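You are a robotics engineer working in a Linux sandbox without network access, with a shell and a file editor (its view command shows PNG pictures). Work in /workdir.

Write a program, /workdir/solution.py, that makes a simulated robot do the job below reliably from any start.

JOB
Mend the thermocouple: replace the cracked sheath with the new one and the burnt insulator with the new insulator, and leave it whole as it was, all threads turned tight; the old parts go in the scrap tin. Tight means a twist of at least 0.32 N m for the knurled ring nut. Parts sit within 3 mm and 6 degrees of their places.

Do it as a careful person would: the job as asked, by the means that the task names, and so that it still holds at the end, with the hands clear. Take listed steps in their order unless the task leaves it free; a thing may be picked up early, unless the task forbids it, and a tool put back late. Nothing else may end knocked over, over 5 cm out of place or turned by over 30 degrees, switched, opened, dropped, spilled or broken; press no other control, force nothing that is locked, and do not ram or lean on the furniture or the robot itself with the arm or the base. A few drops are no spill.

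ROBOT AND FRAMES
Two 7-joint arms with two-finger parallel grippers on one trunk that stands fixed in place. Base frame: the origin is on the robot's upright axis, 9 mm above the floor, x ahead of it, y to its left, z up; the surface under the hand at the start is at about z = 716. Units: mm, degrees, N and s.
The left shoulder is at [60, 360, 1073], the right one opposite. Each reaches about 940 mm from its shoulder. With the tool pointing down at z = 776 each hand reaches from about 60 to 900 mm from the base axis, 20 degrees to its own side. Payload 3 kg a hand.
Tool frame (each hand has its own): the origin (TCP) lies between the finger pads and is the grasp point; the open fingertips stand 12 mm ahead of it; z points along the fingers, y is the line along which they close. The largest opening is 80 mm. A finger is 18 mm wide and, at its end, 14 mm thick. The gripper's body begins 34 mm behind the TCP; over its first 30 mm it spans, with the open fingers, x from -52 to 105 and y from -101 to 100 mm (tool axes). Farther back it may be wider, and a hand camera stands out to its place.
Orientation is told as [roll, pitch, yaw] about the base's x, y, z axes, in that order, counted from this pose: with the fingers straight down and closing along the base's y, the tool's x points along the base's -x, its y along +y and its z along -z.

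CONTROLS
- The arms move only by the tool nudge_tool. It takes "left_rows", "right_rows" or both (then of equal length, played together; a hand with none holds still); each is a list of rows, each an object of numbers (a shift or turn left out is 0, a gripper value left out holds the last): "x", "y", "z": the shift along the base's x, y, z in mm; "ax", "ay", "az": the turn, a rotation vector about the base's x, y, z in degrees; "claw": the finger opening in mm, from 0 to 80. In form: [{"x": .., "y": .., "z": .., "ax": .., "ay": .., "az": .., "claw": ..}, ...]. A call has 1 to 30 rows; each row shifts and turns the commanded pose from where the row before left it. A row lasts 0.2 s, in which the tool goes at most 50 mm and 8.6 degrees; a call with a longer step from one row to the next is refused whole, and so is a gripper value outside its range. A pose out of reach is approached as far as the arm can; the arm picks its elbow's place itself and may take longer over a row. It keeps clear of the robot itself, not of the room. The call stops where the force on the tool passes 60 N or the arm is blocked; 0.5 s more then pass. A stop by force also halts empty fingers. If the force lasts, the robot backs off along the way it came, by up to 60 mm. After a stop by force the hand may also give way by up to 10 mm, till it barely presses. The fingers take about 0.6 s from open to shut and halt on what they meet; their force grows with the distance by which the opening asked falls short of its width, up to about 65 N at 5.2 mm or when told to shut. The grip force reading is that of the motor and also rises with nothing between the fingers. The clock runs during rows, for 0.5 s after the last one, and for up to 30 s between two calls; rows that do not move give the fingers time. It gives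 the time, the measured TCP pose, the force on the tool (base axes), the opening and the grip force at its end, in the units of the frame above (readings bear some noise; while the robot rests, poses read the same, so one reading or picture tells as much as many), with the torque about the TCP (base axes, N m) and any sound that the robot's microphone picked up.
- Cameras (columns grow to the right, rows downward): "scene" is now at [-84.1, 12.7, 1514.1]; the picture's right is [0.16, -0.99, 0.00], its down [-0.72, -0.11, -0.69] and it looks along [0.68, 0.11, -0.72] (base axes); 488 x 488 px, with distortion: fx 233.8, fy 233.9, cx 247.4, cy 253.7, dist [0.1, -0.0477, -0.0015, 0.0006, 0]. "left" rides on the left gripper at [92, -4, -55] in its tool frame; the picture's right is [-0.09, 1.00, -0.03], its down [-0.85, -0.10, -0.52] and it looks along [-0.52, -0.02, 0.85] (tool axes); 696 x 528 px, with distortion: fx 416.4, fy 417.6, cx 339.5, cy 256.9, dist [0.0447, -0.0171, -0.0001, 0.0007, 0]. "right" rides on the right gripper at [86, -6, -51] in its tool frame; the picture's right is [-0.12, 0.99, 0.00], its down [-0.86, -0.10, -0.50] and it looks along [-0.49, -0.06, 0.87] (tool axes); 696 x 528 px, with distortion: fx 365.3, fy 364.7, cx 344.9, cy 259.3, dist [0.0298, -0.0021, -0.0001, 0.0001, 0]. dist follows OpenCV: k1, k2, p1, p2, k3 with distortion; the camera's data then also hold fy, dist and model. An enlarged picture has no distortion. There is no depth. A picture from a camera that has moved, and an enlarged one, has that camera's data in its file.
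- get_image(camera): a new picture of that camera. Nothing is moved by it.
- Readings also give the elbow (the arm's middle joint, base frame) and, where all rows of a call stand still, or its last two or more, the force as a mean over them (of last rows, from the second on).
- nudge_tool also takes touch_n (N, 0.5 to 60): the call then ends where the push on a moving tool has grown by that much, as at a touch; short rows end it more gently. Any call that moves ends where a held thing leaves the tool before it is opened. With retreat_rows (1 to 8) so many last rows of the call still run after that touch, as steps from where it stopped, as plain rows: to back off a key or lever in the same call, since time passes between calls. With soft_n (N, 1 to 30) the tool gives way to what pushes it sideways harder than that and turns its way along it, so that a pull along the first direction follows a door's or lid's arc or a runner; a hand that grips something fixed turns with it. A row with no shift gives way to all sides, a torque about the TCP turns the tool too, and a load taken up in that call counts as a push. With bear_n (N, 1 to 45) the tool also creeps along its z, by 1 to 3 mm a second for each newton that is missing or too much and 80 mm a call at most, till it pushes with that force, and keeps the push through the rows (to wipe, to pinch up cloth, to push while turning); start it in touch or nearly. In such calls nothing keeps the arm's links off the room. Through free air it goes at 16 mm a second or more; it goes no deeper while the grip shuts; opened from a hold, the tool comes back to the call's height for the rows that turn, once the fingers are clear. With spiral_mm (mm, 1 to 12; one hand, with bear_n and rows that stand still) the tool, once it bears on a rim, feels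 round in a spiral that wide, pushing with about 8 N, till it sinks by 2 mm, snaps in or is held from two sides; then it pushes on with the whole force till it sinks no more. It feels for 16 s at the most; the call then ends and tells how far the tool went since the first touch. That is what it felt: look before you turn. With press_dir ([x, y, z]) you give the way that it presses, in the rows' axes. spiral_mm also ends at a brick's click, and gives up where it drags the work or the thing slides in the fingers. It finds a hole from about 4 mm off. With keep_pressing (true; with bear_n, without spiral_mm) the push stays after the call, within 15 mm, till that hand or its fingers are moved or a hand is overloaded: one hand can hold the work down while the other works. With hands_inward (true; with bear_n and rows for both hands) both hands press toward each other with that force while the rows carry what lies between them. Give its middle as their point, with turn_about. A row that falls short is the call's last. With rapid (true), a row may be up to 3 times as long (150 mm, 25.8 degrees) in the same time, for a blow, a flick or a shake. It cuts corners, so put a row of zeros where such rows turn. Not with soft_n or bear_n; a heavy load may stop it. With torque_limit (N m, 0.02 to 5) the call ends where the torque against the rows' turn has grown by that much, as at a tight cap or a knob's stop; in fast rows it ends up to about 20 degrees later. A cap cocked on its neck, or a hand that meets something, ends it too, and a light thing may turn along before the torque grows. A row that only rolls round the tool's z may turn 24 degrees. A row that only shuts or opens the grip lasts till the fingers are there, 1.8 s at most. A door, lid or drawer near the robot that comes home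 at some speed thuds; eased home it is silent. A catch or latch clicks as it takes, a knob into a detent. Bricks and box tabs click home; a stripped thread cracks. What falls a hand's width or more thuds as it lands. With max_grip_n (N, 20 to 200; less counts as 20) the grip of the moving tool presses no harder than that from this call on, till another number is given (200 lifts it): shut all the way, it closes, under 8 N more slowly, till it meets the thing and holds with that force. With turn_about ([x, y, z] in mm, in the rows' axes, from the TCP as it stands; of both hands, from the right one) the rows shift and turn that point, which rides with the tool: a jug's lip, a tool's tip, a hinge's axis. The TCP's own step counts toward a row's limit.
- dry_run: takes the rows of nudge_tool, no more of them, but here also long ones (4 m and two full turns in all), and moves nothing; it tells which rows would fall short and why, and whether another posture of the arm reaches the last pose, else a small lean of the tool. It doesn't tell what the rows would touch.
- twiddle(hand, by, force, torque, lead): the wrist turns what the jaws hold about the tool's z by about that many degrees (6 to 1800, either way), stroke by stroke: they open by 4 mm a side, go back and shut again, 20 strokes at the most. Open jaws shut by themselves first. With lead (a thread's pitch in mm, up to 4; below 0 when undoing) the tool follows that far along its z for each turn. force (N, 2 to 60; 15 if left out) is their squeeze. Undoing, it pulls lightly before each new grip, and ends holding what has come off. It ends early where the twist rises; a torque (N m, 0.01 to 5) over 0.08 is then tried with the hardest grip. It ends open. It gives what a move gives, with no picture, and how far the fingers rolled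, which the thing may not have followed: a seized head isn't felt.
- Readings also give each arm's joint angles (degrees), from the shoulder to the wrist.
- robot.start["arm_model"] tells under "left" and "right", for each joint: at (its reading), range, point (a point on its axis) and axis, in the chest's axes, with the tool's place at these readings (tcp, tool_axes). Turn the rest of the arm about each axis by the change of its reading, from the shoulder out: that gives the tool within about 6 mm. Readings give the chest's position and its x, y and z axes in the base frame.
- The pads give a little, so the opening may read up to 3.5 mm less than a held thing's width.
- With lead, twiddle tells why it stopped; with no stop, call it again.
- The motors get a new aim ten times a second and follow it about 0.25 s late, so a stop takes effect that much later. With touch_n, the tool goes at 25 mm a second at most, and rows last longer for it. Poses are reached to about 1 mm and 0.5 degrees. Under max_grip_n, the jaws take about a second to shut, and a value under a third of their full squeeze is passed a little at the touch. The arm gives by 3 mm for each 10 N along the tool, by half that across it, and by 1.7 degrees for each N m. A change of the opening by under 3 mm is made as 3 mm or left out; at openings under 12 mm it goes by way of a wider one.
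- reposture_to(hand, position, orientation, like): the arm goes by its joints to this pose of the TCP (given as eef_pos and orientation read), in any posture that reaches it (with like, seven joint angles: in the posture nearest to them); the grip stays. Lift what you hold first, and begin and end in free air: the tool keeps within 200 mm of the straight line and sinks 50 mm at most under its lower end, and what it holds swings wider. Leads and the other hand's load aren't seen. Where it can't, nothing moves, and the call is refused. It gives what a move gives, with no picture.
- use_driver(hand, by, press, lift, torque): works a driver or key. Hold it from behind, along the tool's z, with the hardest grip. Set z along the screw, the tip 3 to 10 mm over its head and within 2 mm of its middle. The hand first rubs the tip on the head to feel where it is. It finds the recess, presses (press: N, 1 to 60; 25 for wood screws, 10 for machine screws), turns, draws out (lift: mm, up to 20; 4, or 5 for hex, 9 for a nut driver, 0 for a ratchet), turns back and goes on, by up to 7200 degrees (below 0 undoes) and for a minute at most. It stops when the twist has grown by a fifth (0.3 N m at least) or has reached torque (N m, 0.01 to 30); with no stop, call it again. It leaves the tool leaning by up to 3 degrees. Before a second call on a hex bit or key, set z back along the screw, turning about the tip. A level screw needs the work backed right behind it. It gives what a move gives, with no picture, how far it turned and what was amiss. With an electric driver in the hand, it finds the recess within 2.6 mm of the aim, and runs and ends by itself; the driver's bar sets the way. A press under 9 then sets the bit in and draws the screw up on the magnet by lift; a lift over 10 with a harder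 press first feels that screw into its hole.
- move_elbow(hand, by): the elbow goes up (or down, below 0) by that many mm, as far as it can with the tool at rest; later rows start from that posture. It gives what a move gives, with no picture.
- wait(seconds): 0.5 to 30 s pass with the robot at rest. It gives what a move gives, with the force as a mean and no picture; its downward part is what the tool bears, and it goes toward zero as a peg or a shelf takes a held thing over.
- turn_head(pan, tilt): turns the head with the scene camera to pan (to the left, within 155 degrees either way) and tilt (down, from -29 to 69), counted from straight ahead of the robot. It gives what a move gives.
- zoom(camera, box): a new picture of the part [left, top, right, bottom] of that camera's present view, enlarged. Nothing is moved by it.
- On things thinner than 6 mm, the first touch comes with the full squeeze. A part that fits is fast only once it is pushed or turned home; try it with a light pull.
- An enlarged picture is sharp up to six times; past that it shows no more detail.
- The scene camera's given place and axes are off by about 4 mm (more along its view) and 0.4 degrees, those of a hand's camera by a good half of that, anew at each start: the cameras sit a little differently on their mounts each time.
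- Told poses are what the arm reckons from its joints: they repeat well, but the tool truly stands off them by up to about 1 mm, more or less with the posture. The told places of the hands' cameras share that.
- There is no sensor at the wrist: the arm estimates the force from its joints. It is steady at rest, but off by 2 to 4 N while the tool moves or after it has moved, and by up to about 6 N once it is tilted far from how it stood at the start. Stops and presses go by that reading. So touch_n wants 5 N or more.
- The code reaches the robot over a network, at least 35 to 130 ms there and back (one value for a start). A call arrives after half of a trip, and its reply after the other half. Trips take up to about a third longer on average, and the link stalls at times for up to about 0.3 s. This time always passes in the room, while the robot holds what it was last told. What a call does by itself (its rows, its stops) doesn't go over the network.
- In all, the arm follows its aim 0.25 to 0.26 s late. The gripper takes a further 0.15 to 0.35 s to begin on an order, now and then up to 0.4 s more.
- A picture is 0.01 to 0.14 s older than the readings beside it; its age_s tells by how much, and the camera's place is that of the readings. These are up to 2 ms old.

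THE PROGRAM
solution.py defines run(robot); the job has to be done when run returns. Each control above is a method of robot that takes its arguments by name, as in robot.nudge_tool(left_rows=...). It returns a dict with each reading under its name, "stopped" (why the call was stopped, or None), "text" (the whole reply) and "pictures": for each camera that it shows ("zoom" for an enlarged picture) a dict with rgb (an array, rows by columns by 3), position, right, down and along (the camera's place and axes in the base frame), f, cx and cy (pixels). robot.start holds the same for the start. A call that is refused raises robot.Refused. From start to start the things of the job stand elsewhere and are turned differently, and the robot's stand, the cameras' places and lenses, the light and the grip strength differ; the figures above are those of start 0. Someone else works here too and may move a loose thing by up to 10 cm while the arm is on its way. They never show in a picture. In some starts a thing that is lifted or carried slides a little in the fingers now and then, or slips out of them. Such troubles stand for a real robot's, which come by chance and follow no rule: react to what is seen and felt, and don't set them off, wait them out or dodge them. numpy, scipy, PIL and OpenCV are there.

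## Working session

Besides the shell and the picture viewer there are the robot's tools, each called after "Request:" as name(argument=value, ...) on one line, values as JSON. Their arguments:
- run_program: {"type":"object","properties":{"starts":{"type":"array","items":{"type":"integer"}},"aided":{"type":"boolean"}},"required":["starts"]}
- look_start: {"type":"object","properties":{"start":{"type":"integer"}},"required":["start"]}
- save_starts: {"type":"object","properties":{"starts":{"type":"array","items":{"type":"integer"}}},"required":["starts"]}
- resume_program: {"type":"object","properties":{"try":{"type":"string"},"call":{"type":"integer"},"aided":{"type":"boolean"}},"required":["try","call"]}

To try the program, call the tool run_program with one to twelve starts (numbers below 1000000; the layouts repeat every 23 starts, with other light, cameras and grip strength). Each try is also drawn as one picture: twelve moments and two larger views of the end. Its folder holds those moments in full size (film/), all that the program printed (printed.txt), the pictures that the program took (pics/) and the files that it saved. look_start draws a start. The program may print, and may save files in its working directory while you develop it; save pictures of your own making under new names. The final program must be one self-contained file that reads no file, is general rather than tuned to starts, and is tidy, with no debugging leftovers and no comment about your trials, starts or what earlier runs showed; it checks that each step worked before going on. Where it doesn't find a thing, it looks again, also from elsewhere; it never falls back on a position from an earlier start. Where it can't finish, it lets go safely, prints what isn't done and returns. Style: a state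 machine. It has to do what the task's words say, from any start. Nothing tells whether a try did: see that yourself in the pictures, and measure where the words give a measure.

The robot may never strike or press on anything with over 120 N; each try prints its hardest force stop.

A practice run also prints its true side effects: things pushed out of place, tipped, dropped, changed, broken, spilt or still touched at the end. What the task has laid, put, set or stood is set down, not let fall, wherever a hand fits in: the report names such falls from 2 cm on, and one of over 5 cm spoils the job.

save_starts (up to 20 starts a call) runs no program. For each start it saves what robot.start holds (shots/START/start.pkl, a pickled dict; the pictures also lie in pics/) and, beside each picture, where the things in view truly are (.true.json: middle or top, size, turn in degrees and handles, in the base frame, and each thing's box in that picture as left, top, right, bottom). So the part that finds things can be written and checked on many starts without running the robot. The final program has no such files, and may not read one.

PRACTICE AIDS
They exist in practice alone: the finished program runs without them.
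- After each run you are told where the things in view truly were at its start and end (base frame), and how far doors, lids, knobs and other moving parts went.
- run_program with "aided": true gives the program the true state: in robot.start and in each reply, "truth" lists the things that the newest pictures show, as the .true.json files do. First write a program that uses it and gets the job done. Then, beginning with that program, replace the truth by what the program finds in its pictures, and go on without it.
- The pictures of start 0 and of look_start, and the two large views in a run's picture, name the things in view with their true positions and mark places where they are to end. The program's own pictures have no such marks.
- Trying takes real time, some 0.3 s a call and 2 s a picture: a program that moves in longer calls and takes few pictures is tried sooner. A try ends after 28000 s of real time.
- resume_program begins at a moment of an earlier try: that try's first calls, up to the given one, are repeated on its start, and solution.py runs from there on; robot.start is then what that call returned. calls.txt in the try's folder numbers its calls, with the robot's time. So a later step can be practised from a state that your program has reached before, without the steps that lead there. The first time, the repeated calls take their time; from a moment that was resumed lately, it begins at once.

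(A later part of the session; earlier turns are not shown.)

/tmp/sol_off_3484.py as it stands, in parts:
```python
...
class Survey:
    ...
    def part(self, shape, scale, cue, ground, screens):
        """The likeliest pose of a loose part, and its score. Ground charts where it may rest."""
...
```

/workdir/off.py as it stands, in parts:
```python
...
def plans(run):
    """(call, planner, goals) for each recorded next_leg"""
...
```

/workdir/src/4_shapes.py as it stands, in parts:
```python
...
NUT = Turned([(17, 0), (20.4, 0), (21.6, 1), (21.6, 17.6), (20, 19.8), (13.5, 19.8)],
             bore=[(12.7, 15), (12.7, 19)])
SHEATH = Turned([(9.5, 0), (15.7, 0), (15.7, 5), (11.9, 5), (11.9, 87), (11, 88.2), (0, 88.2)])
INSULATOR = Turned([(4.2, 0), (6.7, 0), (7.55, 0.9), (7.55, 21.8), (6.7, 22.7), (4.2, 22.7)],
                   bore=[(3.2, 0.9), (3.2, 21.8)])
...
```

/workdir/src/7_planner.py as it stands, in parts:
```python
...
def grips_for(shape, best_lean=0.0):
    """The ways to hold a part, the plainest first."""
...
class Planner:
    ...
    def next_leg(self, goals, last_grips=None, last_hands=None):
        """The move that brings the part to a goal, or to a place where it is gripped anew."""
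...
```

```bash
cd /workdir && cat src/9_job.py; cat dev/*.py off.py build.py
```

```text
# ----------------------------------------------------------------------------- the job

class State(Enum):
    SURVEY = "finding the thermocouple, the tin and the things round them"
    FIND_PARTS = "finding the new parts"
    CLEAR_WAY = "making room for the hand round the nut"
    UNDO_NUT = "taking the ring nut off"
    SCRAP_SHEATH = "putting the cracked sheath into the tin"
    READ_STACK = "finding the burnt insulator"
    UNSTACK = "taking off the insulators above the burnt one"
    SCRAP_INSULATOR = "putting the burnt insulator into the tin"
    RESTACK = "threading on the new insulator and those above it"
    FIT_SHEATH = "putting on the new sheath"
    FIT_NUT = "putting the ring nut back"
    TIGHTEN = "turning the ring nut tight"
    VERIFY = "checking the work"
    RECOVER = "taking stock after a setback"
    DONE = "done"
    GIVE_UP = "giving up"


class Job:
    """The state machine. Each state has the method of its name, which returns the next state."""
    SETBACKS_PER_STATE = 7

    def __init__(self, robot):
        self.robot, self.worker = robot, Worker(robot)
        self.state = self.interrupted = State.SURVEY
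        self.setbacks = collections.Counter()
        self.nut = Part("ring nut", NUT, brass, Where.MOUNTED, seat=NUT_HOME)
        self.old_sheath = Part("cracked sheath", SHEATH, brown, Where.MOUNTED)
        self.new_sheath = Part("new sheath", SHEATH, white, Where.LOST)
        self.new_insulator = Part("new insulator", INSULATOR, white, Where.LOST)
        self.stack = [Part("sound insulator", INSULATOR, white, Where.MOUNTED,
                           seat=SEAT + k * INSULATOR.height) for k in range(3)]
        self.burnt, self.above_burnt = None, []
        self.wide_views, self.thread = [], None
        self.undone = 0.0  # how far the nut is turned back from where it was

    @property
    def bench(self):
        return self.worker.bench

    @property
    def is_threaded(self):
        """Whether a hand is at the nut while the nut is on its thread."""
        return self.thread is not None and self.thread.is_gripped

    def run(self):
        while self.state not in (State.DONE, State.GIVE_UP):
            try:
                self.state = getattr(self, self.state.name.lower())()
            except (Setback, self.robot.Refused) as trouble:
                print(f"Setback while {self.state.value}: {trouble}")
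                if self.state is not State.RECOVER:
                    self.interrupted = self.state
                self.setbacks[self.interrupted] += 1
                hopeless = self.setbacks[self.interrupted] > self.SETBACKS_PER_STATE
                self.state = State.GIVE_UP if hopeless else State.RECOVER
        self.finish()

    def survey(self):
        worker, tries = self.worker, self.setbacks[State.SURVEY]
        views = worker.sweep(ahead=570 + 60 * ((tries + 1) % 3 - 1))
        head = Survey(views, BENCH_HEIGHT).thermocouple()
        if not head:
            raise Setback("the thermocouple is not to be seen")
        survey = Survey(views, head.foot[2])
        worker.bench = Bench(head, survey.bench_top(head.foot), survey.leaflet())
        self.bench.parts = [*self.stack, self.old_sheath, self.nut, self.new_sheath, self.new_insulator]
        head = calibrate(head, self.views_round(head, views))
        survey = Survey(views, head.foot[2])
        bench = self.bench
        bench.head, bench.plate = replace(head, shapes=bench.head.shapes), survey.plate(head)
        self.find_furniture(views)
        for part in (*self.stack, self.old_sheath, self.nut):
            part.body = bench.seated(part)
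        self.wide_views = views
        return State.FIND_PARTS

    def views_round(self, head, wide_views):
        """Close views of the thermocouple by both hands; the nearer also adds wide views."""
        far, near = sorted(self.worker.hands,
                           key=lambda hand: -np.linalg.norm(hand.chain.shoulder - head.foot))
        views = []
        for hand, count in ((far, 2), (near, 4)):
            tools = []
            with contextlib.suppress(Setback):
                for _ in range(count):
                    views.append(self.worker.look(hand, head.middle, 180, 260,
                                                  like=FROM_THE_FRONT, unlike=tools))
                    tools.append(hand.aim[1])
                    if hand is near and len(tools) > 1:
                        wide_views.append(hand.camera.look())
        return views

    def find_parts(self):
        self.find_lost(self.wide_views)
        self.wide_views.clear()
        return State.CLEAR_WAY

    def find_lost(self, views):
        """Finds every part whose place is unknown, with other views if these don't show it."""
        for part in self.bench.parts:
            if part.where is Where.LOST:
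                self.worker.find(part, views)
            for ahead, lean in ((650, -10), (600, 25)):
                if part.where is Where.LOST:
                    self.worker.find(part, self.worker.sweep(ahead, lean))
            if part.where is Where.LOST:
                raise Setback(f"the {part.name} is not to be seen")

    def clear_way(self):
        for part in self.bench.parts:
            if part.where is Where.LOOSE and part is not self.nut \
                    and np.linalg.norm((part.body.middle - self.bench.head.foot)[:2]) < 170:
                nut = self.bench.seated(self.nut)
                if self.worker.planner().stroke(nut).cost > self.worker.planner(part).stroke(nut).cost + 3:
                    self.worker.move_aside(part)
        return State.UNDO_NUT

    def arc(self):
        nut = self.nut.body if self.nut.where is Where.MOUNTED else self.bench.seated(self.nut)
        arc = self.worker.planner().stroke(nut)
        if not np.isfinite(arc.cost):
            raise Setback("no hand has room to turn the nut")
        return arc

    def undo_nut(self):
        if self.nut.where is Where.MOUNTED:
            arc = self.arc()
            self.worker.take(self.nut, arc)
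            thread = self.thread = Thread(arc, self.nut)
            while True:
                turned, stopped = thread.stroke(thread.last)
                self.undone += turned
                if stopped or self.undone > 360 * (12 + 2 * self.setbacks[self.state]):
                    thread.let_go()
                    raise Setback("the nut does not come undone")
                if self.undone > 360 * 4 and thread.comes_off():
                    break
                thread.regrip(thread.first)
            self.worker.lift(arc.hand)
            self.worker.put_aside(arc.hand)
        return State.FIT_NUT if self.new_sheath.where is Where.MOUNTED else State.SCRAP_SHEATH

    def scrap_sheath(self):
        if self.old_sheath.where is not Where.SCRAPPED:
            self.worker.scrap(self.old_sheath)
        return State.READ_STACK

    def read_stack(self):
        """The burnt insulator is the dark one of the three."""
        hand = self.worker.nearest_hand(self.bench.head.foot)
        heading = bearing(hand.chain.shoulder - self.bench.head.foot) + 30 * self.setbacks[self.state]
        head, view = self.worker.sight_thermocouple(hand, attitude(heading, -15))
        facing = INSULATOR.radius * level(bearing(view.place() - head.foot) + np.arange(-40, 41, 10))
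        tones = np.array([np.median([pick(view.tone, view.project(head.world(facing + (part.seat + z) * UP)))
                                     for z in range(6, 17, 2)]) for part in self.stack])
        if np.sort(tones)[1] - tones.min() < 0.3:
            raise Setback("no insulator is clearly the burnt one")
        self.burnt, *self.above_burnt = self.stack[tones.argmin():]
        self.burnt.name, self.burnt.cue = "burnt insulator", black
        self.new_insulator.seat = self.burnt.seat
        return State.UNSTACK

    def unstack(self):
        for part in reversed(self.above_burnt):
            if part.where is Where.MOUNTED:
                self.worker.move_aside(part)
        return State.SCRAP_INSULATOR

    def scrap_insulator(self):
        if self.burnt.where is not Where.SCRAPPED:
            self.worker.scrap(self.burnt)
        return State.RESTACK

    def restack(self):
        for part in (self.new_insulator, *self.above_burnt):
            if part.where is not Where.MOUNTED:
                self.worker.mount(part)
        return State.FIT_SHEATH

    def fit_sheath(self):
        if self.new_sheath.where is not Where.MOUNTED:
            self.worker.mount(self.new_sheath)
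        return State.FIT_NUT

    def fit_nut(self):
        arc = self.arc()
        if self.nut.where is Where.MOUNTED:
            self.worker.take(self.nut, replace(arc, take=arc.put))
        else:
            self.worker.fetch(self.nut, [arc.put.body], [NUT_GRIP], [arc.hand])
            self.worker.put_on(arc.hand, arc.put, 9)
            arc.hand.holds(self.nut, arc.hand.load_at(arc.hand.pose()))
        self.thread = Thread(arc, self.nut)
        return State.TIGHTEN

    def tighten(self):
        thread = self.thread
        while self.undone > -360 * 3:
            turned, stopped = thread.stroke(thread.first, torque_limit=Thread.SEATING_TWIST)
            self.undone += turned
            thread.regrip(thread.last)
            if stopped:
                turned, stopped = thread.stroke(thread.last - 30, 2.0, torque_limit=Thread.SEATING_TWIST)
                self.undone += turned
                if stopped:
                    thread.let_go()
                    return State.VERIFY
        raise Setback("the nut does not get tight")

    def verify(self):
        """The nut must be all the way down, and the old parts must be seen in the tin."""
        worker = self.worker
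        worker.check_seat(self.nut, self.thread.hand)
        if self.nut.where is not Where.MOUNTED:
            raise Setback("the nut is not to be seen on the thermocouple")
        if self.nut.body.foot[2] > self.bench.seated(self.nut).foot[2] + 2.5:
            self.state = State.UNDO_NUT
            raise Setback("the nut has bound before it was home")
        self.find_furniture(worker.sweep())
        for part in (self.old_sheath, self.burnt):
            worker.sight_loose(worker.nearest_hand(part.body.foot), part, attitude(180, 30))
            if part.where is not Where.SCRAPPED:
                worker.scrap(part)
                return State.VERIFY
        return State.DONE

    def find_furniture(self, views):
        """Finds the tin and the peg board; once found, they may still be moved."""
        bench, survey = self.bench, Survey(views, self.bench.floor)
        tin = survey.tin(bench.top, bench.tin)
        if not tin:
            raise Setback("the tin is not to be seen")
        bench.tin, bench.board = tin, survey.board(bench.scale, bench.top, bench.board)

    def recover(self):
        """Frees the hands and looks where things are; then the interrupted step begins anew."""
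        if self.interrupted is State.SURVEY:
            return State.SURVEY
        if self.is_threaded:
            self.thread.let_go()
        self.worker.empty_hands()
        taken = [(part.shape, part.seat) for part in self.bench.parts if part.where is Where.MOUNTED]
        for part in self.bench.parts:
            if part.where is Where.LOST and (part.shape, part.seat) not in taken:
                self.worker.check_seat(part)
        views = self.worker.sweep()
        self.find_furniture(views)
        self.find_lost(views)
        return State.FIT_NUT if self.interrupted is State.TIGHTEN else self.interrupted

    def finish(self):
        with contextlib.suppress(Setback, self.robot.Refused):
            if self.is_threaded:
                self.thread.let_go()
            self.worker.empty_hands()
        for hand in self.worker.hands:
            with contextlib.suppress(Setback, self.robot.Refused):
                if hand.load:
                    hand.feel(at_height(hand.aim[0], self.bench.floor), 6, step=3)
                    self.worker.release(hand)
                self.worker.park(hand)
        steps = list(State)
        if self.state is State.GIVE_UP:
            left = steps[steps.index(self.interrupted):steps.index(State.RECOVER)]
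            print("Not done: " + "; ".join(step.value for step in left) + ".")
        else:
            print("The thermocouple is mended, and the old parts are in the scrap tin.")


def run(robot):
    Job(robot).run()
def run(robot):
    import sys; sys.stdout = open("log.txt", "w", buffering=1); robot = Rec(robot)
    H = {s: Hand(robot, s) for s in SIDES}
    T = {}
    def note():
        for t in robot.last['truth']:
            if 'centre' in t: T[t['name']] = t
    def go(h, pad, tool):
        q, st = h.chain.postures(pad[None], tool[None])
        if not np.isfinite(st[0]): print('unreachable'); return False
        try: h.reposture(pad, tool, q[0])
        except robot.Refused: return False
        h.play([{}]); print(h.side, np.round(q[0]), np.round(h.read('joint angles')), st.round(1)); return True
    note()
    for yl, yr in ((480, -80), (280, -280), (80, -480)):
        for s, y in ((('left', yl), ('right', yr)) if yl == 480 else (('right', yr), ('left', yl))):
            H[s].travel([(np.array([570., y, 1110]), attitude(180, 5))]); H[s].camera.look(); note()
    N = np.array(T['knurled ring nut']['centre'])
    H['left'].travel([(np.array([480., 420, 1110]), attitude(180, 0))])
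    H['right'].travel([(np.array([480., -420, 1110]), attitude(180, 0))])
    h = H['left' if N[1] > 0 else 'right']; sg = 1 if N[1] > 0 else -1
    rad = bearing(N - h.chain.shoulder)
    for dh, lean, dist in ((180 - 25 * sg, -15, 300), (180 + 45 * sg, -10, 290), (80 * sg, 5, 270), (45 * sg, 50, 250)):
        tool = attitude(rad + dh, lean); pad = h.camera.standpoint(N + 20 * UP, tool, dist); print(pad.round())
        if go(h, pad, tool): h.camera.look_at(N + 20 * UP, 170)
    for name in ('sheath', 'insulator'):
        P = np.array(T[name]['centre'])
        h2 = H['left' if P[1] > 0 else 'right']; sg = 1 if P[1] > 0 else -1
        if h2 is not h: go(h, np.array([480., -420 * sg, 1110]), attitude(180, 0)); h = h2
        rad = bearing(P - h.chain.shoulder)
        tool = attitude(rad + 180, -15); pad = at_height(P, N[2] + 130)
        if go(h, pad, tool): h.camera.look_at(P, 140 if name == 'sheath' else 70)

def _keep(robot, f):
    import pickle
    def pack(b): return b and ([(s.profile, s.at) for s in b.shapes], b.foot, b.axes, b.size)
    for name in [n for n in vars(Worker) if n.startswith('sight_')]:
        def w(self, hand, *a, _f=getattr(Worker, name), _n=name, **k):
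            load = lambda: pack(hand.load and hand.load_at(AT_ORIGIN))
            e = dict(name=_n, side=hand.side, slip=hand.camera.slip, before=load(), first=robot.n, head=pack(self.bench.thermocouple()))
            part = next((p for p in a if isinstance(p, Part)), None); e['part0'] = part and pack(part.body); r = None
            try:
                r = _f(self, hand, *a, **k); return r
            finally:
                e.update(call=robot.n, after=load(), part1=part and pack(part.body), result=r if isinstance(r, (float, np.ndarray)) else None); pickle.dump(e, f); f.flush()
        setattr(Worker, name, w)
    def nl(self, goals, *a, _f=Planner.next_leg):
        b = self.bench; names = {id(v): k for k, v in globals().items() if isinstance(v, (Turned, Block))}
        P = lambda x: x and (names[id(x.shapes[0])], x.foot, x.axes, x.size)
        pickle.dump(dict(name='plan', call=-1, at=robot.n, things=[P(x) for x in (b.head, b.plate, b.board, b.tin)], top=np.packbits(b.top), backdrop=cv2.imencode('.png', (b.backdrop / 2).astype(np.uint8))[1],
                         parts=[(p.name, names[id(p.shape)], p.where.name, P(p.body), p.seat) for p in b.parts], part=b.parts.index(self.part), goals=[P(g) for g in goals],
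                         hands=[({k: v for k, v in h.reply.items() if k != 'pictures'}, h.is_parked, h.camera.slip) for h in self.hands]), f); f.flush()
        return _f(self, goals, *a)
    Planner.next_leg = nl

import sys, os
np.set_printoptions(precision=1, suppress=True, linewidth=250)
def _fmt(x):
    if isinstance(x, Body): return 'B(%s tilt %.1f@%.0f)' % (x.foot, x.tilt, bearing(x.axes[:, 2]))
    if isinstance(x, Part): return '<%s %s>' % (x.name, x.where.name)
    if isinstance(x, Hand): return x.side
    if isinstance(x, Stance): return 'S(%.1f)' % x.cost if x.q is None else 'S(%.1f %s %s q%s)' % (x.cost, x.pad.round(), _fmt(x.tool), x.q.round())
    if isinstance(x, Leg): return 'Leg(%.1f %s %s %s -> %s %s)' % (x.cost, _fmt(x.hand), x.grip and (x.grip.lean, x.grip.depth, x.grip.offset), _fmt(x.take), _fmt(x.put), x.is_last)
    if isinstance(x, View): return 'view'
    if isinstance(x, np.ndarray) and x.shape == (3, 3):
        h = bearing(x[:, 1]) + 90; return 'h%.0f/l%.1f' % (wrap(h), np.degrees(np.arctan2(x[:, 2] @ level(h), -x[2, 2])))
    if isinstance(x, (tuple, list)): return '(%d items)' % len(x) if len(x) > 3 else '(' + ', '.join(map(_fmt, x)) + ')'
    if isinstance(x, (float, np.floating)): return '%.2f' % x
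    return str(x)[:90]
_M = []
def _instrument(robot, log):
    g = globals(); m0 = g['match']
    def m(b, v):
        r = m0(b, v); _M.append(r); return r
    g['match'] = m; c0 = g['colouring']
    def c(*a):
        r = c0(*a); _M.append(10 + r); return r
    g['colouring'] = c
    def wrapm(cls, name, extra=None):
        f = getattr(cls, name)
        def w(self, *a, **k):
            t = time.process_time(); n0 = len(_M); r = 'RAISED'
            try:
                r = f(self, *a, **k); return r
            finally:
                try: e = extra(self, *a) if extra else ''
                except Exception as ex: e = repr(ex)
                log('  #%d %s(%s) -> %s %s m%s %.1fs' % (robot.n, name, ', '.join(_fmt(x) for x in a if not isinstance(x, (Leg, Stance))), _fmt(r), e, ['%.2f' % x for x in _M[n0:][-4:]], time.process_time() - t))
        setattr(cls, name, w)
    def rel(self, hand, *a):
        b = hand.load_at(AT_ORIGIN); return 'in tool: top %s axis lean %.1f y %.1f' % (b.foot + b.height * b.axes[:, 2], np.degrees(np.arctan2(b.axes[0, 2], -b.axes[2, 2])), np.degrees(b.axes[1, 2]))
    def st(h): return 'gap %.1f F%s T%s err%s q%s' % (h.gap(), h.read('wrist_force'), h.read('ft_torque').round(2).tolist(), h.pose()[0] - h.aim[0], h.posture().round())
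    for n in ('next_leg', 'stroke'): wrapm(Planner, n)
    for n in ('sight_tip', 'sight_seat'): wrapm(Worker, n)
    wrapm(Hand, 'feel_round', lambda s: st(s) + ' ' + robot.spiral)
    wrapm(Worker, 'sight_loose', lambda s, h, p, *a: _fmt(p.body)); wrapm(Worker, 'sight_load', rel)
    wrapm(Worker, 'take', lambda s, p, l: st(l.hand) + ' wrist %.0f' % -Relief(s.bench).depths(l.hand.chain.wrist_skin(l.hand.posture()[None]))[..., 0].max()); wrapm(Worker, 'thread_on', lambda s, h, *a: st(h))
    wrapm(Worker, 'set_down', lambda s, h, t: 'goal %s dz %.1f' % (_fmt(t.body), h.aim[0][2] - 20 - t.pad[2]))
    for n in ('stroke', 'comes_off'): wrapm(Thread, n, lambda s, *a: '%s %s' % (s.foot, st(s.hand)))
_run = run
def run(robot):
    out = sys.stdout; sys.stdout = f = open('log.txt', 'w', buffering=1); robot = Rec(robot)
    _keep(robot, open('sights.pkl', 'wb')); _instrument(robot, print)
    for s in State:
        if hasattr(Job, s.name.lower()):
            def w(self, _f=getattr(Job, s.name.lower()), _s=s):
                print('== %s #%d t=%.0f cpu=%.0f' % (_s.name, robot.n, robot.t, time.process_time()))
                return _f(self)
            setattr(Job, s.name.lower(), w)
    job = Job(robot)
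    try: job.run()
    except Exception: traceback.print_exc(file=f)
    print('END', job.state.name, {k.name: v for k, v in job.setbacks.items()}, 'cpu %.0f' % time.process_time())
    print(job.state.name, sum(job.setbacks.values()), file=out)

# ---- development only
import pickle, time, traceback, zlib
class Rec:
    """Records every reply (pictures as PNG) so that a try can be replayed offline."""
    def __init__(s, robot):
        s._r = robot; s.Refused = robot.Refused; s.start = robot.start; s.n = s.t = 0
        s.f = open('rec.pkl', 'wb'); s._put('start', {}, robot.start); s.last = robot.start
    def _put(s, name, kw, r):
        if isinstance(r, dict):
            r = dict(r); r['pictures'] = {c: {**p, 'rgb': cv2.imencode('.png', p['rgb'][..., ::-1])[1]} for c, p in r.get('pictures', {}).items()}
        pickle.dump((name, kw, r), s.f); s.f.flush()
    def __getattr__(s, name):
        def call(**kw):
            try: r = getattr(s._r, name)(**kw)
            except s.Refused as e:
                s._put(name, kw, str(e)); print('REFUSED', name, e); raise
            s.n += 1; s._put(name, kw, r); s.last = r; s.t = r.get('time_s', s.t)
            if 'spiral_mm' in kw: s.spiral = ' | '.join(r['text'].split('head pan')[1].split('\n')[1:])
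            return r
        return call
"""Offline access to recorded tries."""
import pickle, glob, importlib, subprocess, sys, os, time
import numpy as np, cv2
src=''.join(open(f).read() for f in sorted(glob.glob('/workdir/src/*.py')))
open('/tmp/sol_off_%d.py'%os.getpid(),'w').write(src)
exec(compile(src,'/tmp/sol_off_%d.py'%os.getpid(),'exec'))
np.set_printoptions(precision=2,suppress=True,linewidth=200)
def records(d,decode=True):
    f=open(d+'/rec.pkl','rb')
    while True:
        try: n,k,r=pickle.load(f)
        except EOFError: return
        if isinstance(r,dict) and decode:
            for p in r.get('pictures',{}).values(): p['rgb']=cv2.imdecode(p['rgb'],1)[...,::-1]
        yield n,k,r
class Fake: pass
def load(d):
    """hands, views (with .truth, .call), truth"""
    H=None; V=[]; T={}; call=-1
    for n,k,r in records(d):
        if not isinstance(r,dict): continue
        call+=1
        if H is None:
            R=Fake(); R.start=r; H={s:Hand(R,s) for s in SIDES}
        for t in r.get('truth') or []:
            if 'centre' in t: T[t['name']]=t
        for s in SIDES:
            if s+'_eef_pos' in r: H[s].reply=r
        if n in('get_image','zoom') and k['camera']!='scene':
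            v=View(r['pictures']['zoom' if n=='zoom' else k['camera']],H[k['camera']].camera); v.truth=dict(T); v.call=call; v.kind=n; V.append(v)
    return H,V,T
def ds(i): return load('/workdir/runs/%s_start%d'%('014' if i<12 else '015',i))
def mont(ims,cols,out='v/t.jpg',sc=1,labels=None,flip=True):
    o=[]
    for k,im in enumerate(ims):
        if im.ndim==2: im=np.dstack([im]*3)
        im=np.ascontiguousarray(im[::-1,::-1,::-1] if flip else im[...,::-1])
        if sc!=1: im=cv2.resize(im,None,fx=sc,fy=sc,interpolation=cv2.INTER_AREA)
        if labels: cv2.putText(im,str(labels[k]),(3,14),0,0.5,(0,255,255),1)
        o.append(im)
    H=max(i.shape[0] for i in o);W=max(i.shape[1] for i in o);rows=(len(o)+cols-1)//cols
    m=np.zeros((rows*H,cols*W,3),np.uint8)
    for k,i in enumerate(o): m[k//cols*H:k//cols*H+i.shape[0],k%cols*W:k%cols*W+i.shape[1]]=i
    cv2.imwrite(out,m)
def draw(v,bodies,k=1,gain=1.0,col=(255,0,0)):
    im=np.clip(v.rgb*gain,0,255).astype(np.uint8)
    im=(im*(0.6+0.4*v.open[...,None])).astype(np.uint8)
    if k!=1: im=cv2.resize(im,None,fx=k,fy=k,interpolation=cv2.INTER_CUBIC)
    for b in bodies:
        if b is None: continue
        px,ac=b.outline(v)
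        for p in px:
            if abs(p).max()<3000: cv2.circle(im,tuple(int(x) for x in np.round(((p+.5)*k-.5)*16)),14,col,-1,cv2.LINE_AA,4)
    return im
def crop(v,bodies,at,half,size=380):
    p=v.project(at); h=half*v.pixels_per_mm(at); k=size/(2*h)
    im=draw(v,bodies,k); return cv2.getRectSubPix(im,(size,size),tuple(float(x) for x in (p+.5)*k-.5))
def unpack(p):
    if not p: return None
    sh=[]
    for prof,at in p[0]:
        known=[s for s in (NUT,SHEATH,INSULATOR,HEAD,WIRE) if abs(s.radius-prof[:,0].max())<1 and abs(np.ptp(s.profile[:,1])-np.ptp(prof[:,1]))<2][0]
        up=prof[:,1].min()-known.profile[:,1].min()
        sh.append(known if abs(up)<2 else raised(known,up))
    return Body(tuple(sh),*p[1:])
def sights(pat,name=None):
    """entries of sights.pkl with .view (last view of the call), bodies unpacked"""
    for d in sorted(glob.glob('/workdir/runs/'+pat)):
        if not os.path.exists(d+'/sights.pkl'): continue
        f=open(d+'/sights.pkl','rb'); E=[]
        while True:
            try: e=pickle.load(f)
            except EOFError: break
            if name in(None,e['name']): E.append(e)
        H=None;c=-1;T={}
        for n,k,r in records(d,False):
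            if not isinstance(r,dict): continue
            c+=1
            if H is None:
                for cam,p in r['pictures'].items(): p['rgb']=cv2.imdecode(p['rgb'],1)
                R=Fake(); R.start=r; H={s:Hand(R,s) for s in SIDES}
            for s in SIDES:
                if s+'_eef_pos' in r: H[s].reply=r
            if n=='zoom':
                for e in E:
                    if e['call']==c:
                        p=dict(r['pictures']['zoom']); p['rgb']=cv2.imdecode(p['rgb'],1)[...,::-1]
                        h=H[e['side']]; h.camera.slip=e['slip']; o=Fake(); o.__dict__.update(e); o.view=View(p,h.camera); o.truth=r.get('truth') or []; o.run=d.split('/')[-1].replace('_start','/')
                        for q in('before','after','head','part0','part1'): setattr(o,q,unpack(e[q]))
                        for q in('before','after'):
                            if getattr(o,q): setattr(o,q,getattr(o,q).carried(AT_ORIGIN,h.pose()))
                        yield o
def true_at(o,p,within=30):
    t=[np.array(t['centre']) for t in o.truth if 'centre' in t]
    t=min(t,key=lambda x:np.linalg.norm(x-p),default=p+1e3)
    return t if np.linalg.norm(t-p)<within else p*np.nan
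def plans(run):
    """(call, planner, goals) for each recorded next_leg"""
    d='/workdir/runs/'+run; f=open(d+'/sights.pkl','rb'); R=Fake(); R.start=next(records(d))[2]
    U=lambda p,extra=(): p and Body((globals()[p[0]],*extra),*p[1:])
    while True:
        try: e=pickle.load(f)
        except EOFError: return
        if e['name']!='plan': continue
        b=Bench(U(e['things'][0]),np.unpackbits(e['top']).reshape(CHART.shape[:2])>0,None); b.backdrop=cv2.imdecode(e['backdrop'],0)*2.
        b.plate,b.board,b.tin=U(e['things'][1]),U(e['things'][2],PEGS),U(e['things'][3])
        b.parts=[Part(n,globals()[s],white,Where[w],U(p),seat) for n,s,w,p,seat in e['parts']]
        H=[Hand(R,s) for s in SIDES]
        for h,(r,pk,slip) in zip(H,e['hands']): h.reply,h.is_parked,h.camera.slip=r,pk,slip; h.aim=h.pose()
        yield e['at'],Planner(b,H,b.parts[e['part']]),[U(g) for g in e['goals']]
import sys,glob
s=''.join(open(f).read() for f in sorted(glob.glob('src/*.py')))
for d in sys.argv[1:]: s+=open(f'dev/{d}.py').read()
open('solution.py','w').write(s.rstrip('\n')+'\n')
```

```bash
cd /workdir && python build.py rec keep log && cat > t1.py <<'EOF'
from off import *
import resource
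for sh,n in ((NUT,'nut'),(SHEATH,'sheath'),(INSULATOR,'ins')):
    g=grips_for(sh); print(n,len(g),[(x.lean,x.depth) for x in g][:30])
for call,pl,goals in plans('017_start5'):
    if call>=255:
        t=time.time()
        try:
            grips=[g for g in grips_for(SHEATH,15) if -30<g.lean<45]
            l=pl.next_leg(goals,grips); print(call,pl.part.name,l.cost,l.hand.side,l.grip,l.is_last,l.put.body.tilt,time.time()-t)
        except Setback as e: print(call,e)
        break
print(resource.getrusage(resource.RUSAGE_SELF).ru_maxrss/1024)
EOF
./py t1.py; free -m
```

```text
nut 17 [(50, 6), (0, 8), (-15, 8), (15, 8), (30, 8), (42, 8), (52, 8), (62, 8), (-70, 8), (72, 8), (82, 8), (-90, 8), (92, 8), (105, 8), (-110, 8), (120, 8), (150, 8)]
sheath 55 [(0, 13), (-15, 13), (15, 13), (0, 15), (30, 13), (-15, 15), (15, 15), (42, 13), (0, 32), (52, 13), (30, 15), (62, 13), (-15, 32), (15, 32), (42, 15), (-70, 13), (72, 13), (52, 15), (30, 32), (82, 13), (62, 15), (-90, 13), (42, 32), (92, 13), (-70, 15), (72, 15), (52, 32), (105, 13), (82, 15), (-110, 13)]
ins 64 [(0, 6), (-15, 6), (15, 6), (30, 6), (0, 10), (42, 6), (52, 6), (-15, 10), (15, 10), (62, 6), (30, 10), (-70, 6), (72, 6), (0, 5), (0, 5), (82, 6), (42, 10), (-90, 6), (52, 10), (92, 6), (-15, 5), (-15, 5), (15, 5), (15, 5), (62, 10), (105, 6), (30, 5), (30, 5), (-70, 10), (-110, 6)]
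259 new sheath 9.855728377554607 left Grip(lean=62, depth=50, offset=(0, 0, -3), cost=2.74) False 0.0 0.9499661922454834
135.4609375
               total        used        free      shared  buff/cache   available
Mem:            3983         372        3536          13         295        3610
Swap:              0           0           0
```

Request:
run_program(starts=[3,5,6,8,9,10,12,19], aided=true)

```text
start 3: the program ran to its end; ended at 1016 s after 531 calls; force stops 0; side effects: none; picture: runs/018_start3/film.png
truly, at the start (base frame, mm): insulator middle [659.0, 318.0, 740.0], turned 60.0 degrees; sheath middle [795.0, 351.0, 772.0], turned 34.0 degrees; knurled ring nut middle [802.0, 218.0, 784.0], turned -80.0 degrees; cracked sheath middle [802.0, 218.0, 827.0], turned -80.0 degrees; scrap tin top [752.0, 18.0, 733.0], turned -48.0 degrees; scrap tin middle [752.0, 18.0, 745.0], turned -48.0 degrees
truly, at the end (base frame, mm): sheath middle [801.0, 218.0, 827.0], turned -27.0 degrees; knurled ring nut middle [802.0, 218.0, 784.0], turned -161.0 degrees; cracked sheath middle [763.0, 0.0, 746.0], turned 39.0 degrees; burnt insulator middle [739.0, 66.0, 744.0], turned -21.0 degrees; scrap tin top [752.0, 18.0, 733.0], turned -48.0 degrees
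DONE 0

start 5: the program ran to its end; ended at 1094 s after 560 calls; force stops 0; side effects: none; picture: runs/018_start5/film.png
truly, at the start (base frame, mm): insulator middle [817.0, 322.0, 744.0], turned -42.0 degrees; sheath middle [675.0, 481.0, 746.0], turned 17.0 degrees; knurled ring nut middle [739.0, 354.0, 792.0], turned -86.0 degrees; cracked sheath middle [739.0, 354.0, 838.0], turned -86.0 degrees; scrap tin top [703.0, 70.0, 736.0], turned -68.0 degrees
truly, at the end (base frame, mm): sheath middle [739.0, 354.0, 838.0], turned 156.0 degrees; knurled ring nut middle [739.0, 354.0, 792.0], turned -38.0 degrees; cracked sheath middle [704.0, 71.0, 750.0], turned 29.0 degrees; burnt insulator middle [689.0, 41.0, 748.0], turned 97.0 degrees; scrap tin top [703.0, 70.0, 736.0], turned -68.0 degrees
DONE 4

start 6: the program ran to its end; ended at 1340 s after 717 calls; force stops 0; side effects: none; picture: runs/018_start6/film.png
truly, at the start (base frame, mm): insulator middle [751.0, 271.0, 737.0], turned -117.0 degrees; sheath middle [698.0, 99.0, 770.0], turned 166.0 degrees; knurled ring nut middle [772.0, 146.0, 782.0], turned -77.0 degrees; cracked sheath middle [772.0, 146.0, 826.0], turned -77.0 degrees; scrap tin top [769.0, -198.0, 730.0], turned -79.0 degrees; peg board middle [716.0, 426.0, 741.0], turned -111.0 degrees
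truly, at the end (base frame, mm): sheath middle [773.0, 146.0, 826.0], turned 121.0 degrees; knurled ring nut middle [772.0, 146.0, 782.0], turned -158.0 degrees; cracked sheath middle [770.0, -200.0, 743.0], turned -166.0 degrees; burnt insulator middle [745.0, -222.0, 741.0], turned -96.0 degrees; scrap tin top [769.0, -198.0, 730.0], turned -79.0 degrees
DONE 2

start 8: the program ran to its end; ended at 1285 s after 699 calls; force stops 0; side effects: none; picture: runs/018_start8/film.png
truly, at the start (base frame, mm): insulator middle [791.0, 223.0, 759.0], turned -70.0 degrees; sheath middle [683.0, 7.0, 780.0], turned 173.0 degrees; knurled ring nut middle [760.0, -35.0, 793.0], turned -92.0 degrees; cracked sheath middle [760.0, -35.0, 840.0], turned -92.0 degrees; scrap tin top [682.0, -189.0, 737.0], turned -117.0 degrees; scrap tin middle [682.0, -189.0, 749.0], turned -117.0 degrees; peg board middle [760.0, 187.0, 749.0], turned -128.0 degrees
truly, at the end (base frame, mm): sheath middle [761.0, -34.0, 840.0], turned 173.0 degrees; knurled ring nut middle [760.0, -35.0, 793.0], turned -85.0 degrees; cracked sheath middle [684.0, -190.0, 751.0], turned -37.0 degrees; burnt insulator middle [659.0, -178.0, 749.0], turned 177.0 degrees; scrap tin top [682.0, -189.0, 737.0], turned -117.0 degrees
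DONE 0

start 9: the program ran to its end; ended at 1979 s after 994 calls; force stops 0; side effects: none; picture: runs/018_start9/film.png
truly, at the start (base frame, mm): insulator middle [832.0, 186.0, 733.0], turned -54.0 degrees; sheath middle [647.0, 190.0, 765.0], turned 87.0 degrees; knurled ring nut middle [766.0, 7.0, 777.0], turned -90.0 degrees; cracked sheath middle [766.0, 7.0, 820.0], turned -90.0 degrees; scrap tin top [671.0, -180.0, 726.0], turned -35.0 degrees; peg board middle [702.0, 300.0, 737.0], turned -124.0 degrees; scrap tin middle [671.0, -180.0, 739.0], turned -35.0 degrees
truly, at the end (base frame, mm): sheath middle [766.0, 6.0, 820.0], turned -123.0 degrees; knurled ring nut middle [766.0, 7.0, 777.0], turned -116.0 degrees; cracked sheath middle [670.0, -178.0, 739.0], turned 60.0 degrees; burnt insulator middle [669.0, -147.0, 737.0], turned 60.0 degrees; scrap tin top [671.0, -180.0, 726.0], turned -35.0 degrees
GIVE_UP 8

start 10: the program ran to its end; ended at 1308 s after 693 calls; force stops 0; side effects: none; picture: runs/018_start10/film.png
truly, at the start (base frame, mm): insulator middle [697.0, -27.0, 730.0], turned -147.0 degrees; sheath middle [771.0, 290.0, 778.0], turned 172.0 degrees; knurled ring nut middle [772.0, -74.0, 777.0], turned -95.0 degrees; cracked sheath middle [772.0, -74.0, 821.0], turned -95.0 degrees; scrap tin top [789.0, -369.0, 723.0], turned -96.0 degrees; scrap tin middle [789.0, -369.0, 735.0], turned -96.0 degrees; peg board middle [789.0, 252.0, 734.0], turned -93.0 degrees
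truly, at the end (base frame, mm): sheath middle [772.0, -74.0, 821.0], turned -82.0 degrees; knurled ring nut middle [772.0, -74.0, 777.0], turned 38.0 degrees; cracked sheath middle [793.0, -367.0, 737.0], turned 2.0 degrees; burnt insulator middle [820.0, -354.0, 734.0], turned 100.0 degrees; scrap tin top [789.0, -369.0, 723.0], turned -96.0 degrees
DONE 1

start 12: the program ran to its end; ended at 1140 s after 587 calls; force stops 0; side effects: none; picture: runs/018_start12/film.png
truly, at the start (base frame, mm): insulator middle [824.0, 246.0, 755.0], turned -16.0 degrees; sheath middle [857.0, 77.0, 775.0], turned -177.0 degrees; knurled ring nut middle [763.0, -87.0, 788.0], turned -90.0 degrees; cracked sheath middle [763.0, -87.0, 833.0], turned -90.0 degrees; scrap tin top [798.0, -362.0, 733.0], turned -81.0 degrees; peg board middle [728.0, 270.0, 745.0], turned -50.0 degrees
truly, at the end (base frame, mm): sheath middle [763.0, -86.0, 833.0], turned -117.0 degrees; knurled ring nut middle [763.0, -87.0, 788.0], turned 32.0 degrees; cracked sheath middle [804.0, -363.0, 747.0], turned -1.0 degrees; burnt insulator middle [773.0, -345.0, 745.0], turned -120.0 degrees; scrap tin top [798.0, -362.0, 733.0], turned -81.0 degrees
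DONE 1

start 19: the program ran to its end; ended at 777 s after 403 calls; force stops 0; side effects: none; picture: runs/018_start19/film.png
truly, at the start (base frame, mm): insulator middle [848.0, -92.0, 732.0], turned -107.0 degrees; sheath middle [622.0, 147.0, 783.0], turned -10.0 degrees; knurled ring nut middle [770.0, -86.0, 782.0], turned -91.0 degrees; cracked sheath middle [770.0, -86.0, 826.0], turned -91.0 degrees; scrap tin top [785.0, -359.0, 729.0], turned -144.0 degrees; peg board middle [636.0, 103.0, 740.0], turned -104.0 degrees
truly, at the end (base frame, mm): insulator middle [770.0, -86.0, 793.0], turned -91.0 degrees; insulator middle [770.0, -86.0, 816.0], turned -91.0 degrees; insulator middle [848.0, -92.0, 732.0], turned -107.0 degrees; sheath middle [622.0, 147.0, 783.0], turned -10.0 degrees; knurled ring nut middle [654.0, -176.0, 735.0], turned 89.0 degrees; cracked sheath middle [805.0, -350.0, 742.0], turned -67.0 degrees; burnt insulator middle [750.0, -384.0, 740.0], turned -46.0 degrees; scrap tin top [786.0, -360.0, 729.0], turned -144.0 degrees
GIVE_UP 8
```

```bash
cd /workdir && for s in 3 5 6 8 9 10 12 19; do echo "--- $s"; grep -n -E "Setback|END|Traceback|REFUSED" runs/018_start$s/log.txt | cut -c1-220; done; cat lg
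```

```text
--- 3
154:END DONE {} cpu 53
--- 5
49:Setback while taking the ring nut off: the ring nut met something on its way down
53:Setback while taking stock after a setback: the ring nut met something on its way down
99:Setback while threading on the new insulator and those above it: the sound insulator has moved
104:Setback while threading on the new insulator and those above it: the sound insulator is not where it was
171:END DONE {'UNDO_NUT': 2, 'RESTACK': 2} cpu 76
--- 6
99:Setback while putting the burnt insulator into the tin: the burnt insulator cannot be laid into the tin in this grip
144:Setback while putting the ring nut back: the left hand was stopped in row 3 (left hand): the held thing left the tool; the commanded pose is now the measured one
206:END DONE {'SCRAP_INSULATOR': 1, 'FIT_NUT': 1} cpu 65
--- 8
204:END DONE {} cpu 51
--- 9
188:Setback while checking the work: the burnt insulator is not where it was
195:Setback while checking the work: the burnt insulator is not where it was
202:Setback while checking the work: the burnt insulator is not where it was
209:Setback while checking the work: the burnt insulator is not where it was
216:Setback while checking the work: the burnt insulator is not where it was
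223:Setback while checking the work: the burnt insulator is not where it was
230:Setback while checking the work: the burnt insulator is not where it was
237:Setback while checking the work: the burnt insulator is not where it was
239:END GIVE_UP {'VERIFY': 8} cpu 148
--- 10
132:Setback while putting on the new sheath: the left hand was stopped in row 3 (left hand): the held thing left the tool; the commanded pose is now the measured one
205:END DONE {'FIT_SHEATH': 1} cpu 72
--- 12
95:Setback while putting on the new sheath: the new sheath has moved
162:END DONE {'FIT_SHEATH': 1} cpu 49
--- 19
82:Setback while threading on the new insulator and those above it: no hand has a way to move the new insulator
86:Setback while threading on the new insulator and those above it: no hand has a way to move the new insulator
90:Setback while threading on the new insulator and those above it: no hand has a way to move the new insulator
94:Setback while threading on the new insulator and those above it: no hand has a way to move the new insulator
98:Setback while threading on the new insulator and those above it: no hand has a way to move the new insulator
102:Setback while threading on the new insulator and those above it: no hand has a way to move the new insulator
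106:Setback while threading on the new insulator and those above it: no hand has a way to move the new insulator
110:Setback while threading on the new insulator and those above it: no hand has a way to move the new insulator
112:END GIVE_UP {'RESTACK': 8} cpu 65
#!/bin/bash
# lg run first last [width] : log lines between two call numbers
awk -v a=$2 -v b=$3 '{if(match($0,/#[0-9]+/)) n=substr($0,RSTART+1,RLENGTH-1)+0; if(n>=a&&n<=b) print}' runs/$1/log.txt | sed 's/  */ /g; s/\. / /g; s/\.\]/]/g; s/\[ /[/g; s/ m\[\]//; s/ -> None//; s/'"'"'//g; s/ tilt 0.0@0//g; s/ [0-9.]*s$//' | cut -c1-${4:-190}
```

```bash
cd /workdir; sed -n 40,60p runs/018_start5/log.txt | cut -c1-260; sed -n 92,112p runs/018_start5/log.txt | cut -c1-260
```

```text
  #151 comes_off() -> False [738.8 354.2 785. ] gap 44.9 F[ 0.9  0.  -2.3] T[0.37, -0.01, -0.06] err[ 0.3 -0.2 -0.3] q[ 16.  60.  -6.  69. -38.  81. -46.] m[] 0.0s
  #155 stroke(105.00) -> (70.04, None) [738.9 354.2 785.2] gap 45.6 F[ 7.4 -0.7 -1.4] T[0.12, -0.08, 0.07] err[ 0.3 -0.3 -0.5] q[ 17.  60.  -7.  70. -37.  80. -47.] m[] 0.0s
  #157 comes_off() -> False [738.9 354.2 785.2] gap 45.6 F[ 5.   0.5 -1.3] T[0.12, -0.09, 0.04] err[ 0.3 -0.3 -0.5] q[ 17.  60.  -7.  70. -37.  80. -47.] m[] 0.0s
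  #161 stroke(105.00) -> (70.14, None) [738.9 354.2 785.4] gap 45.9 F[ 1.  -1.6 -0.2] T[0.06, -0.24, -0.16] err[ 0.1 -0.5  0.1] q[ 18.  60.  -9.  70. -36.  79. -47.] m[] 0.0s
  #163 comes_off() -> False [738.9 354.2 785.4] gap 45.9 F[ 0.4  0.1 -0.2] T[0.0, -0.24, -0.16] err[ 0.1 -0.5  0.1] q[ 18.  60.  -9.  70. -36.  79. -47.] m[] 0.0s
  #167 stroke(105.00) -> (69.84, None) [739.1 354.1 785.6] gap 44.9 F[-0.9  0.5 -0.3] T[0.11, -0.22, -0.04] err[ 0.2  0.2 -0.1] q[ 18.  60. -10.  70. -36.  79. -47.] m[] 0.0s
  #168 comes_off() -> True [739.1 354.1 785.6] gap 44.9 F[ 0.7  0.9 -3.8] T[0.26, -0.17, 0.06] err[-0.3  0.3 -0.5] q[ 18.  59. -10.  71. -36.  79. -47.] m[] 0.0s
  #171 sight_load(left) -> None in tool: top [ 3.9 -0.9 -5.1] axis lean 49.8 y 0.1 m['0.22', '0.55', '0.55'] 0.3s
  #174 set_down(left) -> RAISED goal B([612.  354.  730.7] tilt 0.0@0) dz -13.7 m['0.22', '0.55', '0.55'] 0.3s
Setback while taking the ring nut off: the ring nut met something on its way down
== RECOVER #174 t=352 cpu=24
  #178 sight_load(left) -> None in tool: top [ 3.6  0.1 -5.7] axis lean 49.8 y 0.1 m['0.30', '0.56', '0.56'] 0.2s
  #181 set_down(left) -> RAISED goal B([612.  354.  730.7] tilt 0.0@0) dz -14.1 m['0.30', '0.56', '0.56'] 0.3s
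Setback while taking stock after a setback: the ring nut met something on its way down
== RECOVER #181 t=360 cpu=25
  #185 sight_load(left) -> None in tool: top [ 3.9 -0.8 -5. ] axis lean 49.8 y 0.1 m['0.20', '0.54', '0.54'] 0.3s
  #190 set_down(left) -> None goal B([612.  354.  730.7] tilt 0.0@0) dz 5.4 m['0.20', '0.54', '0.54'] 0.3s
== UNDO_NUT #209 t=404 cpu=30
== SCRAP_SHEATH #209 t=404 cpu=30
  #209 next_leg((20 items), None, None) -> Leg(5.7 left (82, 15, (0, 0, -4)) S(2.2 [735. 356. 871.] h-30/l82.0 q[-11.  35.   3. 118. 135.  60.  18.]) -> S(1.3 [686.  98. 752.] h120/l-10.5 q[ 21.  47.   1. 101.  14.  25. -50.]) True)  m[] 1.7s
  #213 take(<cracked sheath HELD>) -> None gap 24.1 F[-1.4  1.3 -2.9] T[-0.53, -0.17, -0.13] err[-0.1 -0.6  0.3] q[ -6.  34.  -2. 118. 136.  62.  20.] wrist 107 m[] 0.1s
  #299 sight_tip(left) -> [0.5 0.1 0. ]  m['0.67'] 0.1s
  #302 thread_on(left) -> 0.99 gap 14.2 F[-0.6  1.1 -0.6] T[-0.07, -0.25, -0.04] err[ 0.5 -0.3  0. ] q[ 2. 60. -9. 57. 20. 91. 21.] m['0.48', '0.54', '0.54', '0.67'] 0.4s
  #307 sight_seat(left, <sound insulator MOUNTED>, h-150/l30.0) -> 0.34  m['0.57', '10.67'] 0.3s
  #307 next_leg((B([738.8 354.1 839.1] tilt 0.0@0)), (20 items), None) -> Leg(2.6 left (0, 6, (0, 0, 0)) S(0.1 [589. 448. 751.] h-135/l-0.2 q[ -6.  33.  -3. 128.   4.  20.  33.]) -> S(1.9 [739. 354. 857.] h-165/l0.0 q[-0. 37.  1. 97. -1. 46. 16.]) True)  m[] 0
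  #310 sight_loose(left, <sound insulator LOOSE>, h-135/l-0.2) -> None B([587.8 447.3 731.9] tilt 0.3@-79) m['0.80', '0.80', '10.64'] 0.3s
  #310 next_leg((B([738.8 354.1 839.1] tilt 0.0@0)), (20 items), None) -> Leg(2.6 left (0, 6, (0, 0, 0)) S(0.1 [588. 447. 750.] h-135/l-0.2 q[ -6.  33.  -3. 128.   4.  20.  33.]) -> S(1.9 [739. 354. 857.] h-165/l0.0 q[-0. 37.  1. 97. -1. 46. 16.]) True)  m[] 0
  #313 take(<sound insulator LOOSE>) -> RAISED gap 30.3 F[ 1.2  1.6 -1.8] T[-0.2, -0.07, -0.09] err[-0.2  0.3 -0.1] q[  8.  29. -16. 129.  18.  24.  23.] wrist 172 m['0.02'] 0.2s
Setback while threading on the new insulator and those above it: the sound insulator has moved
== RECOVER #313 t=606 cpu=45
== RESTACK #331 t=638 cpu=50
  #331 next_leg((B([738.8 354.1 839.1] tilt 0.0@0)), (20 items), None) -> Leg(2.7 left (0, 6, (0, 0, 0)) S(0.2 [588. 447. 750.] h-150/l-0.1 q[ -9.  33.  -0. 128.   0.  20.  21.]) -> S(1.9 [739. 354. 857.] h-165/l0.0 q[-0. 37.  1. 97. -1. 46. 16.]) True)  m[] 0
  #337 sight_loose(left, <sound insulator LOST>, h-150/l-0.1) -> RAISED B([587.8 447.3 731.9] tilt 0.3@-79) m['0.03', '0.03', '0.02', '0.03'] 1.0s
Setback while threading on the new insulator and those above it: the sound insulator is not where it was
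== RECOVER #337 t=656 cpu=52
  #341 sight_seat(left, <sound insulator MOUNTED>, h-180/l-15.0) -> inf  m['0.12'] 0.4s
  #343 sight_seat(left, <sound insulator MOUNTED>, h-110/l-15.0) -> inf  m['0.15'] 0.4s
  #362 sight_loose(left, <sound insulator LOOSE>, h-180/l-15.0) -> None B([541.9 507.8 731.8] tilt 0.0@0) m['0.79', '0.79', '10.84'] 0.4s
== RESTACK #362 t=712 cpu=60
  #362 next_leg((B([738.8 354.1 839.1] tilt 0.0@0)), (20 items), None) -> Leg(2.7 left (0, 6, (0, 0, 0)) S(0.1 [542. 508. 750.] h135/l0.0 q[-16.  30.  -1. 134.   2.  16. -64.]) -> S(2.0 [739. 354. 857.] h-165/l0.0 q[-0. 37.  1. 97. -1. 46. 16.]) True)  m[] 0.8
  #364 sight_loose(left, <sound insulator LOOSE>, h135/l0.0) -> None B([542.5 508.2 731.6] tilt 0.0@0) m['0.81', '0.81', '10.80'] 0.3s
  #364 next_leg((B([738.8 354.1 839.1] tilt 0.0@0)), (20 items), None) -> Leg(2.7 left (0, 6, (0, 0, 0)) S(0.1 [542. 508. 750.] h120/l0.0 q[-18.  30.   1. 134.  -2.  16. -76.]) -> S(2.1 [739. 354. 857.] h-165/l0.0 q[-0. 37.  1. 97. -1. 46. 16.]) True)  m[] 0.9
```

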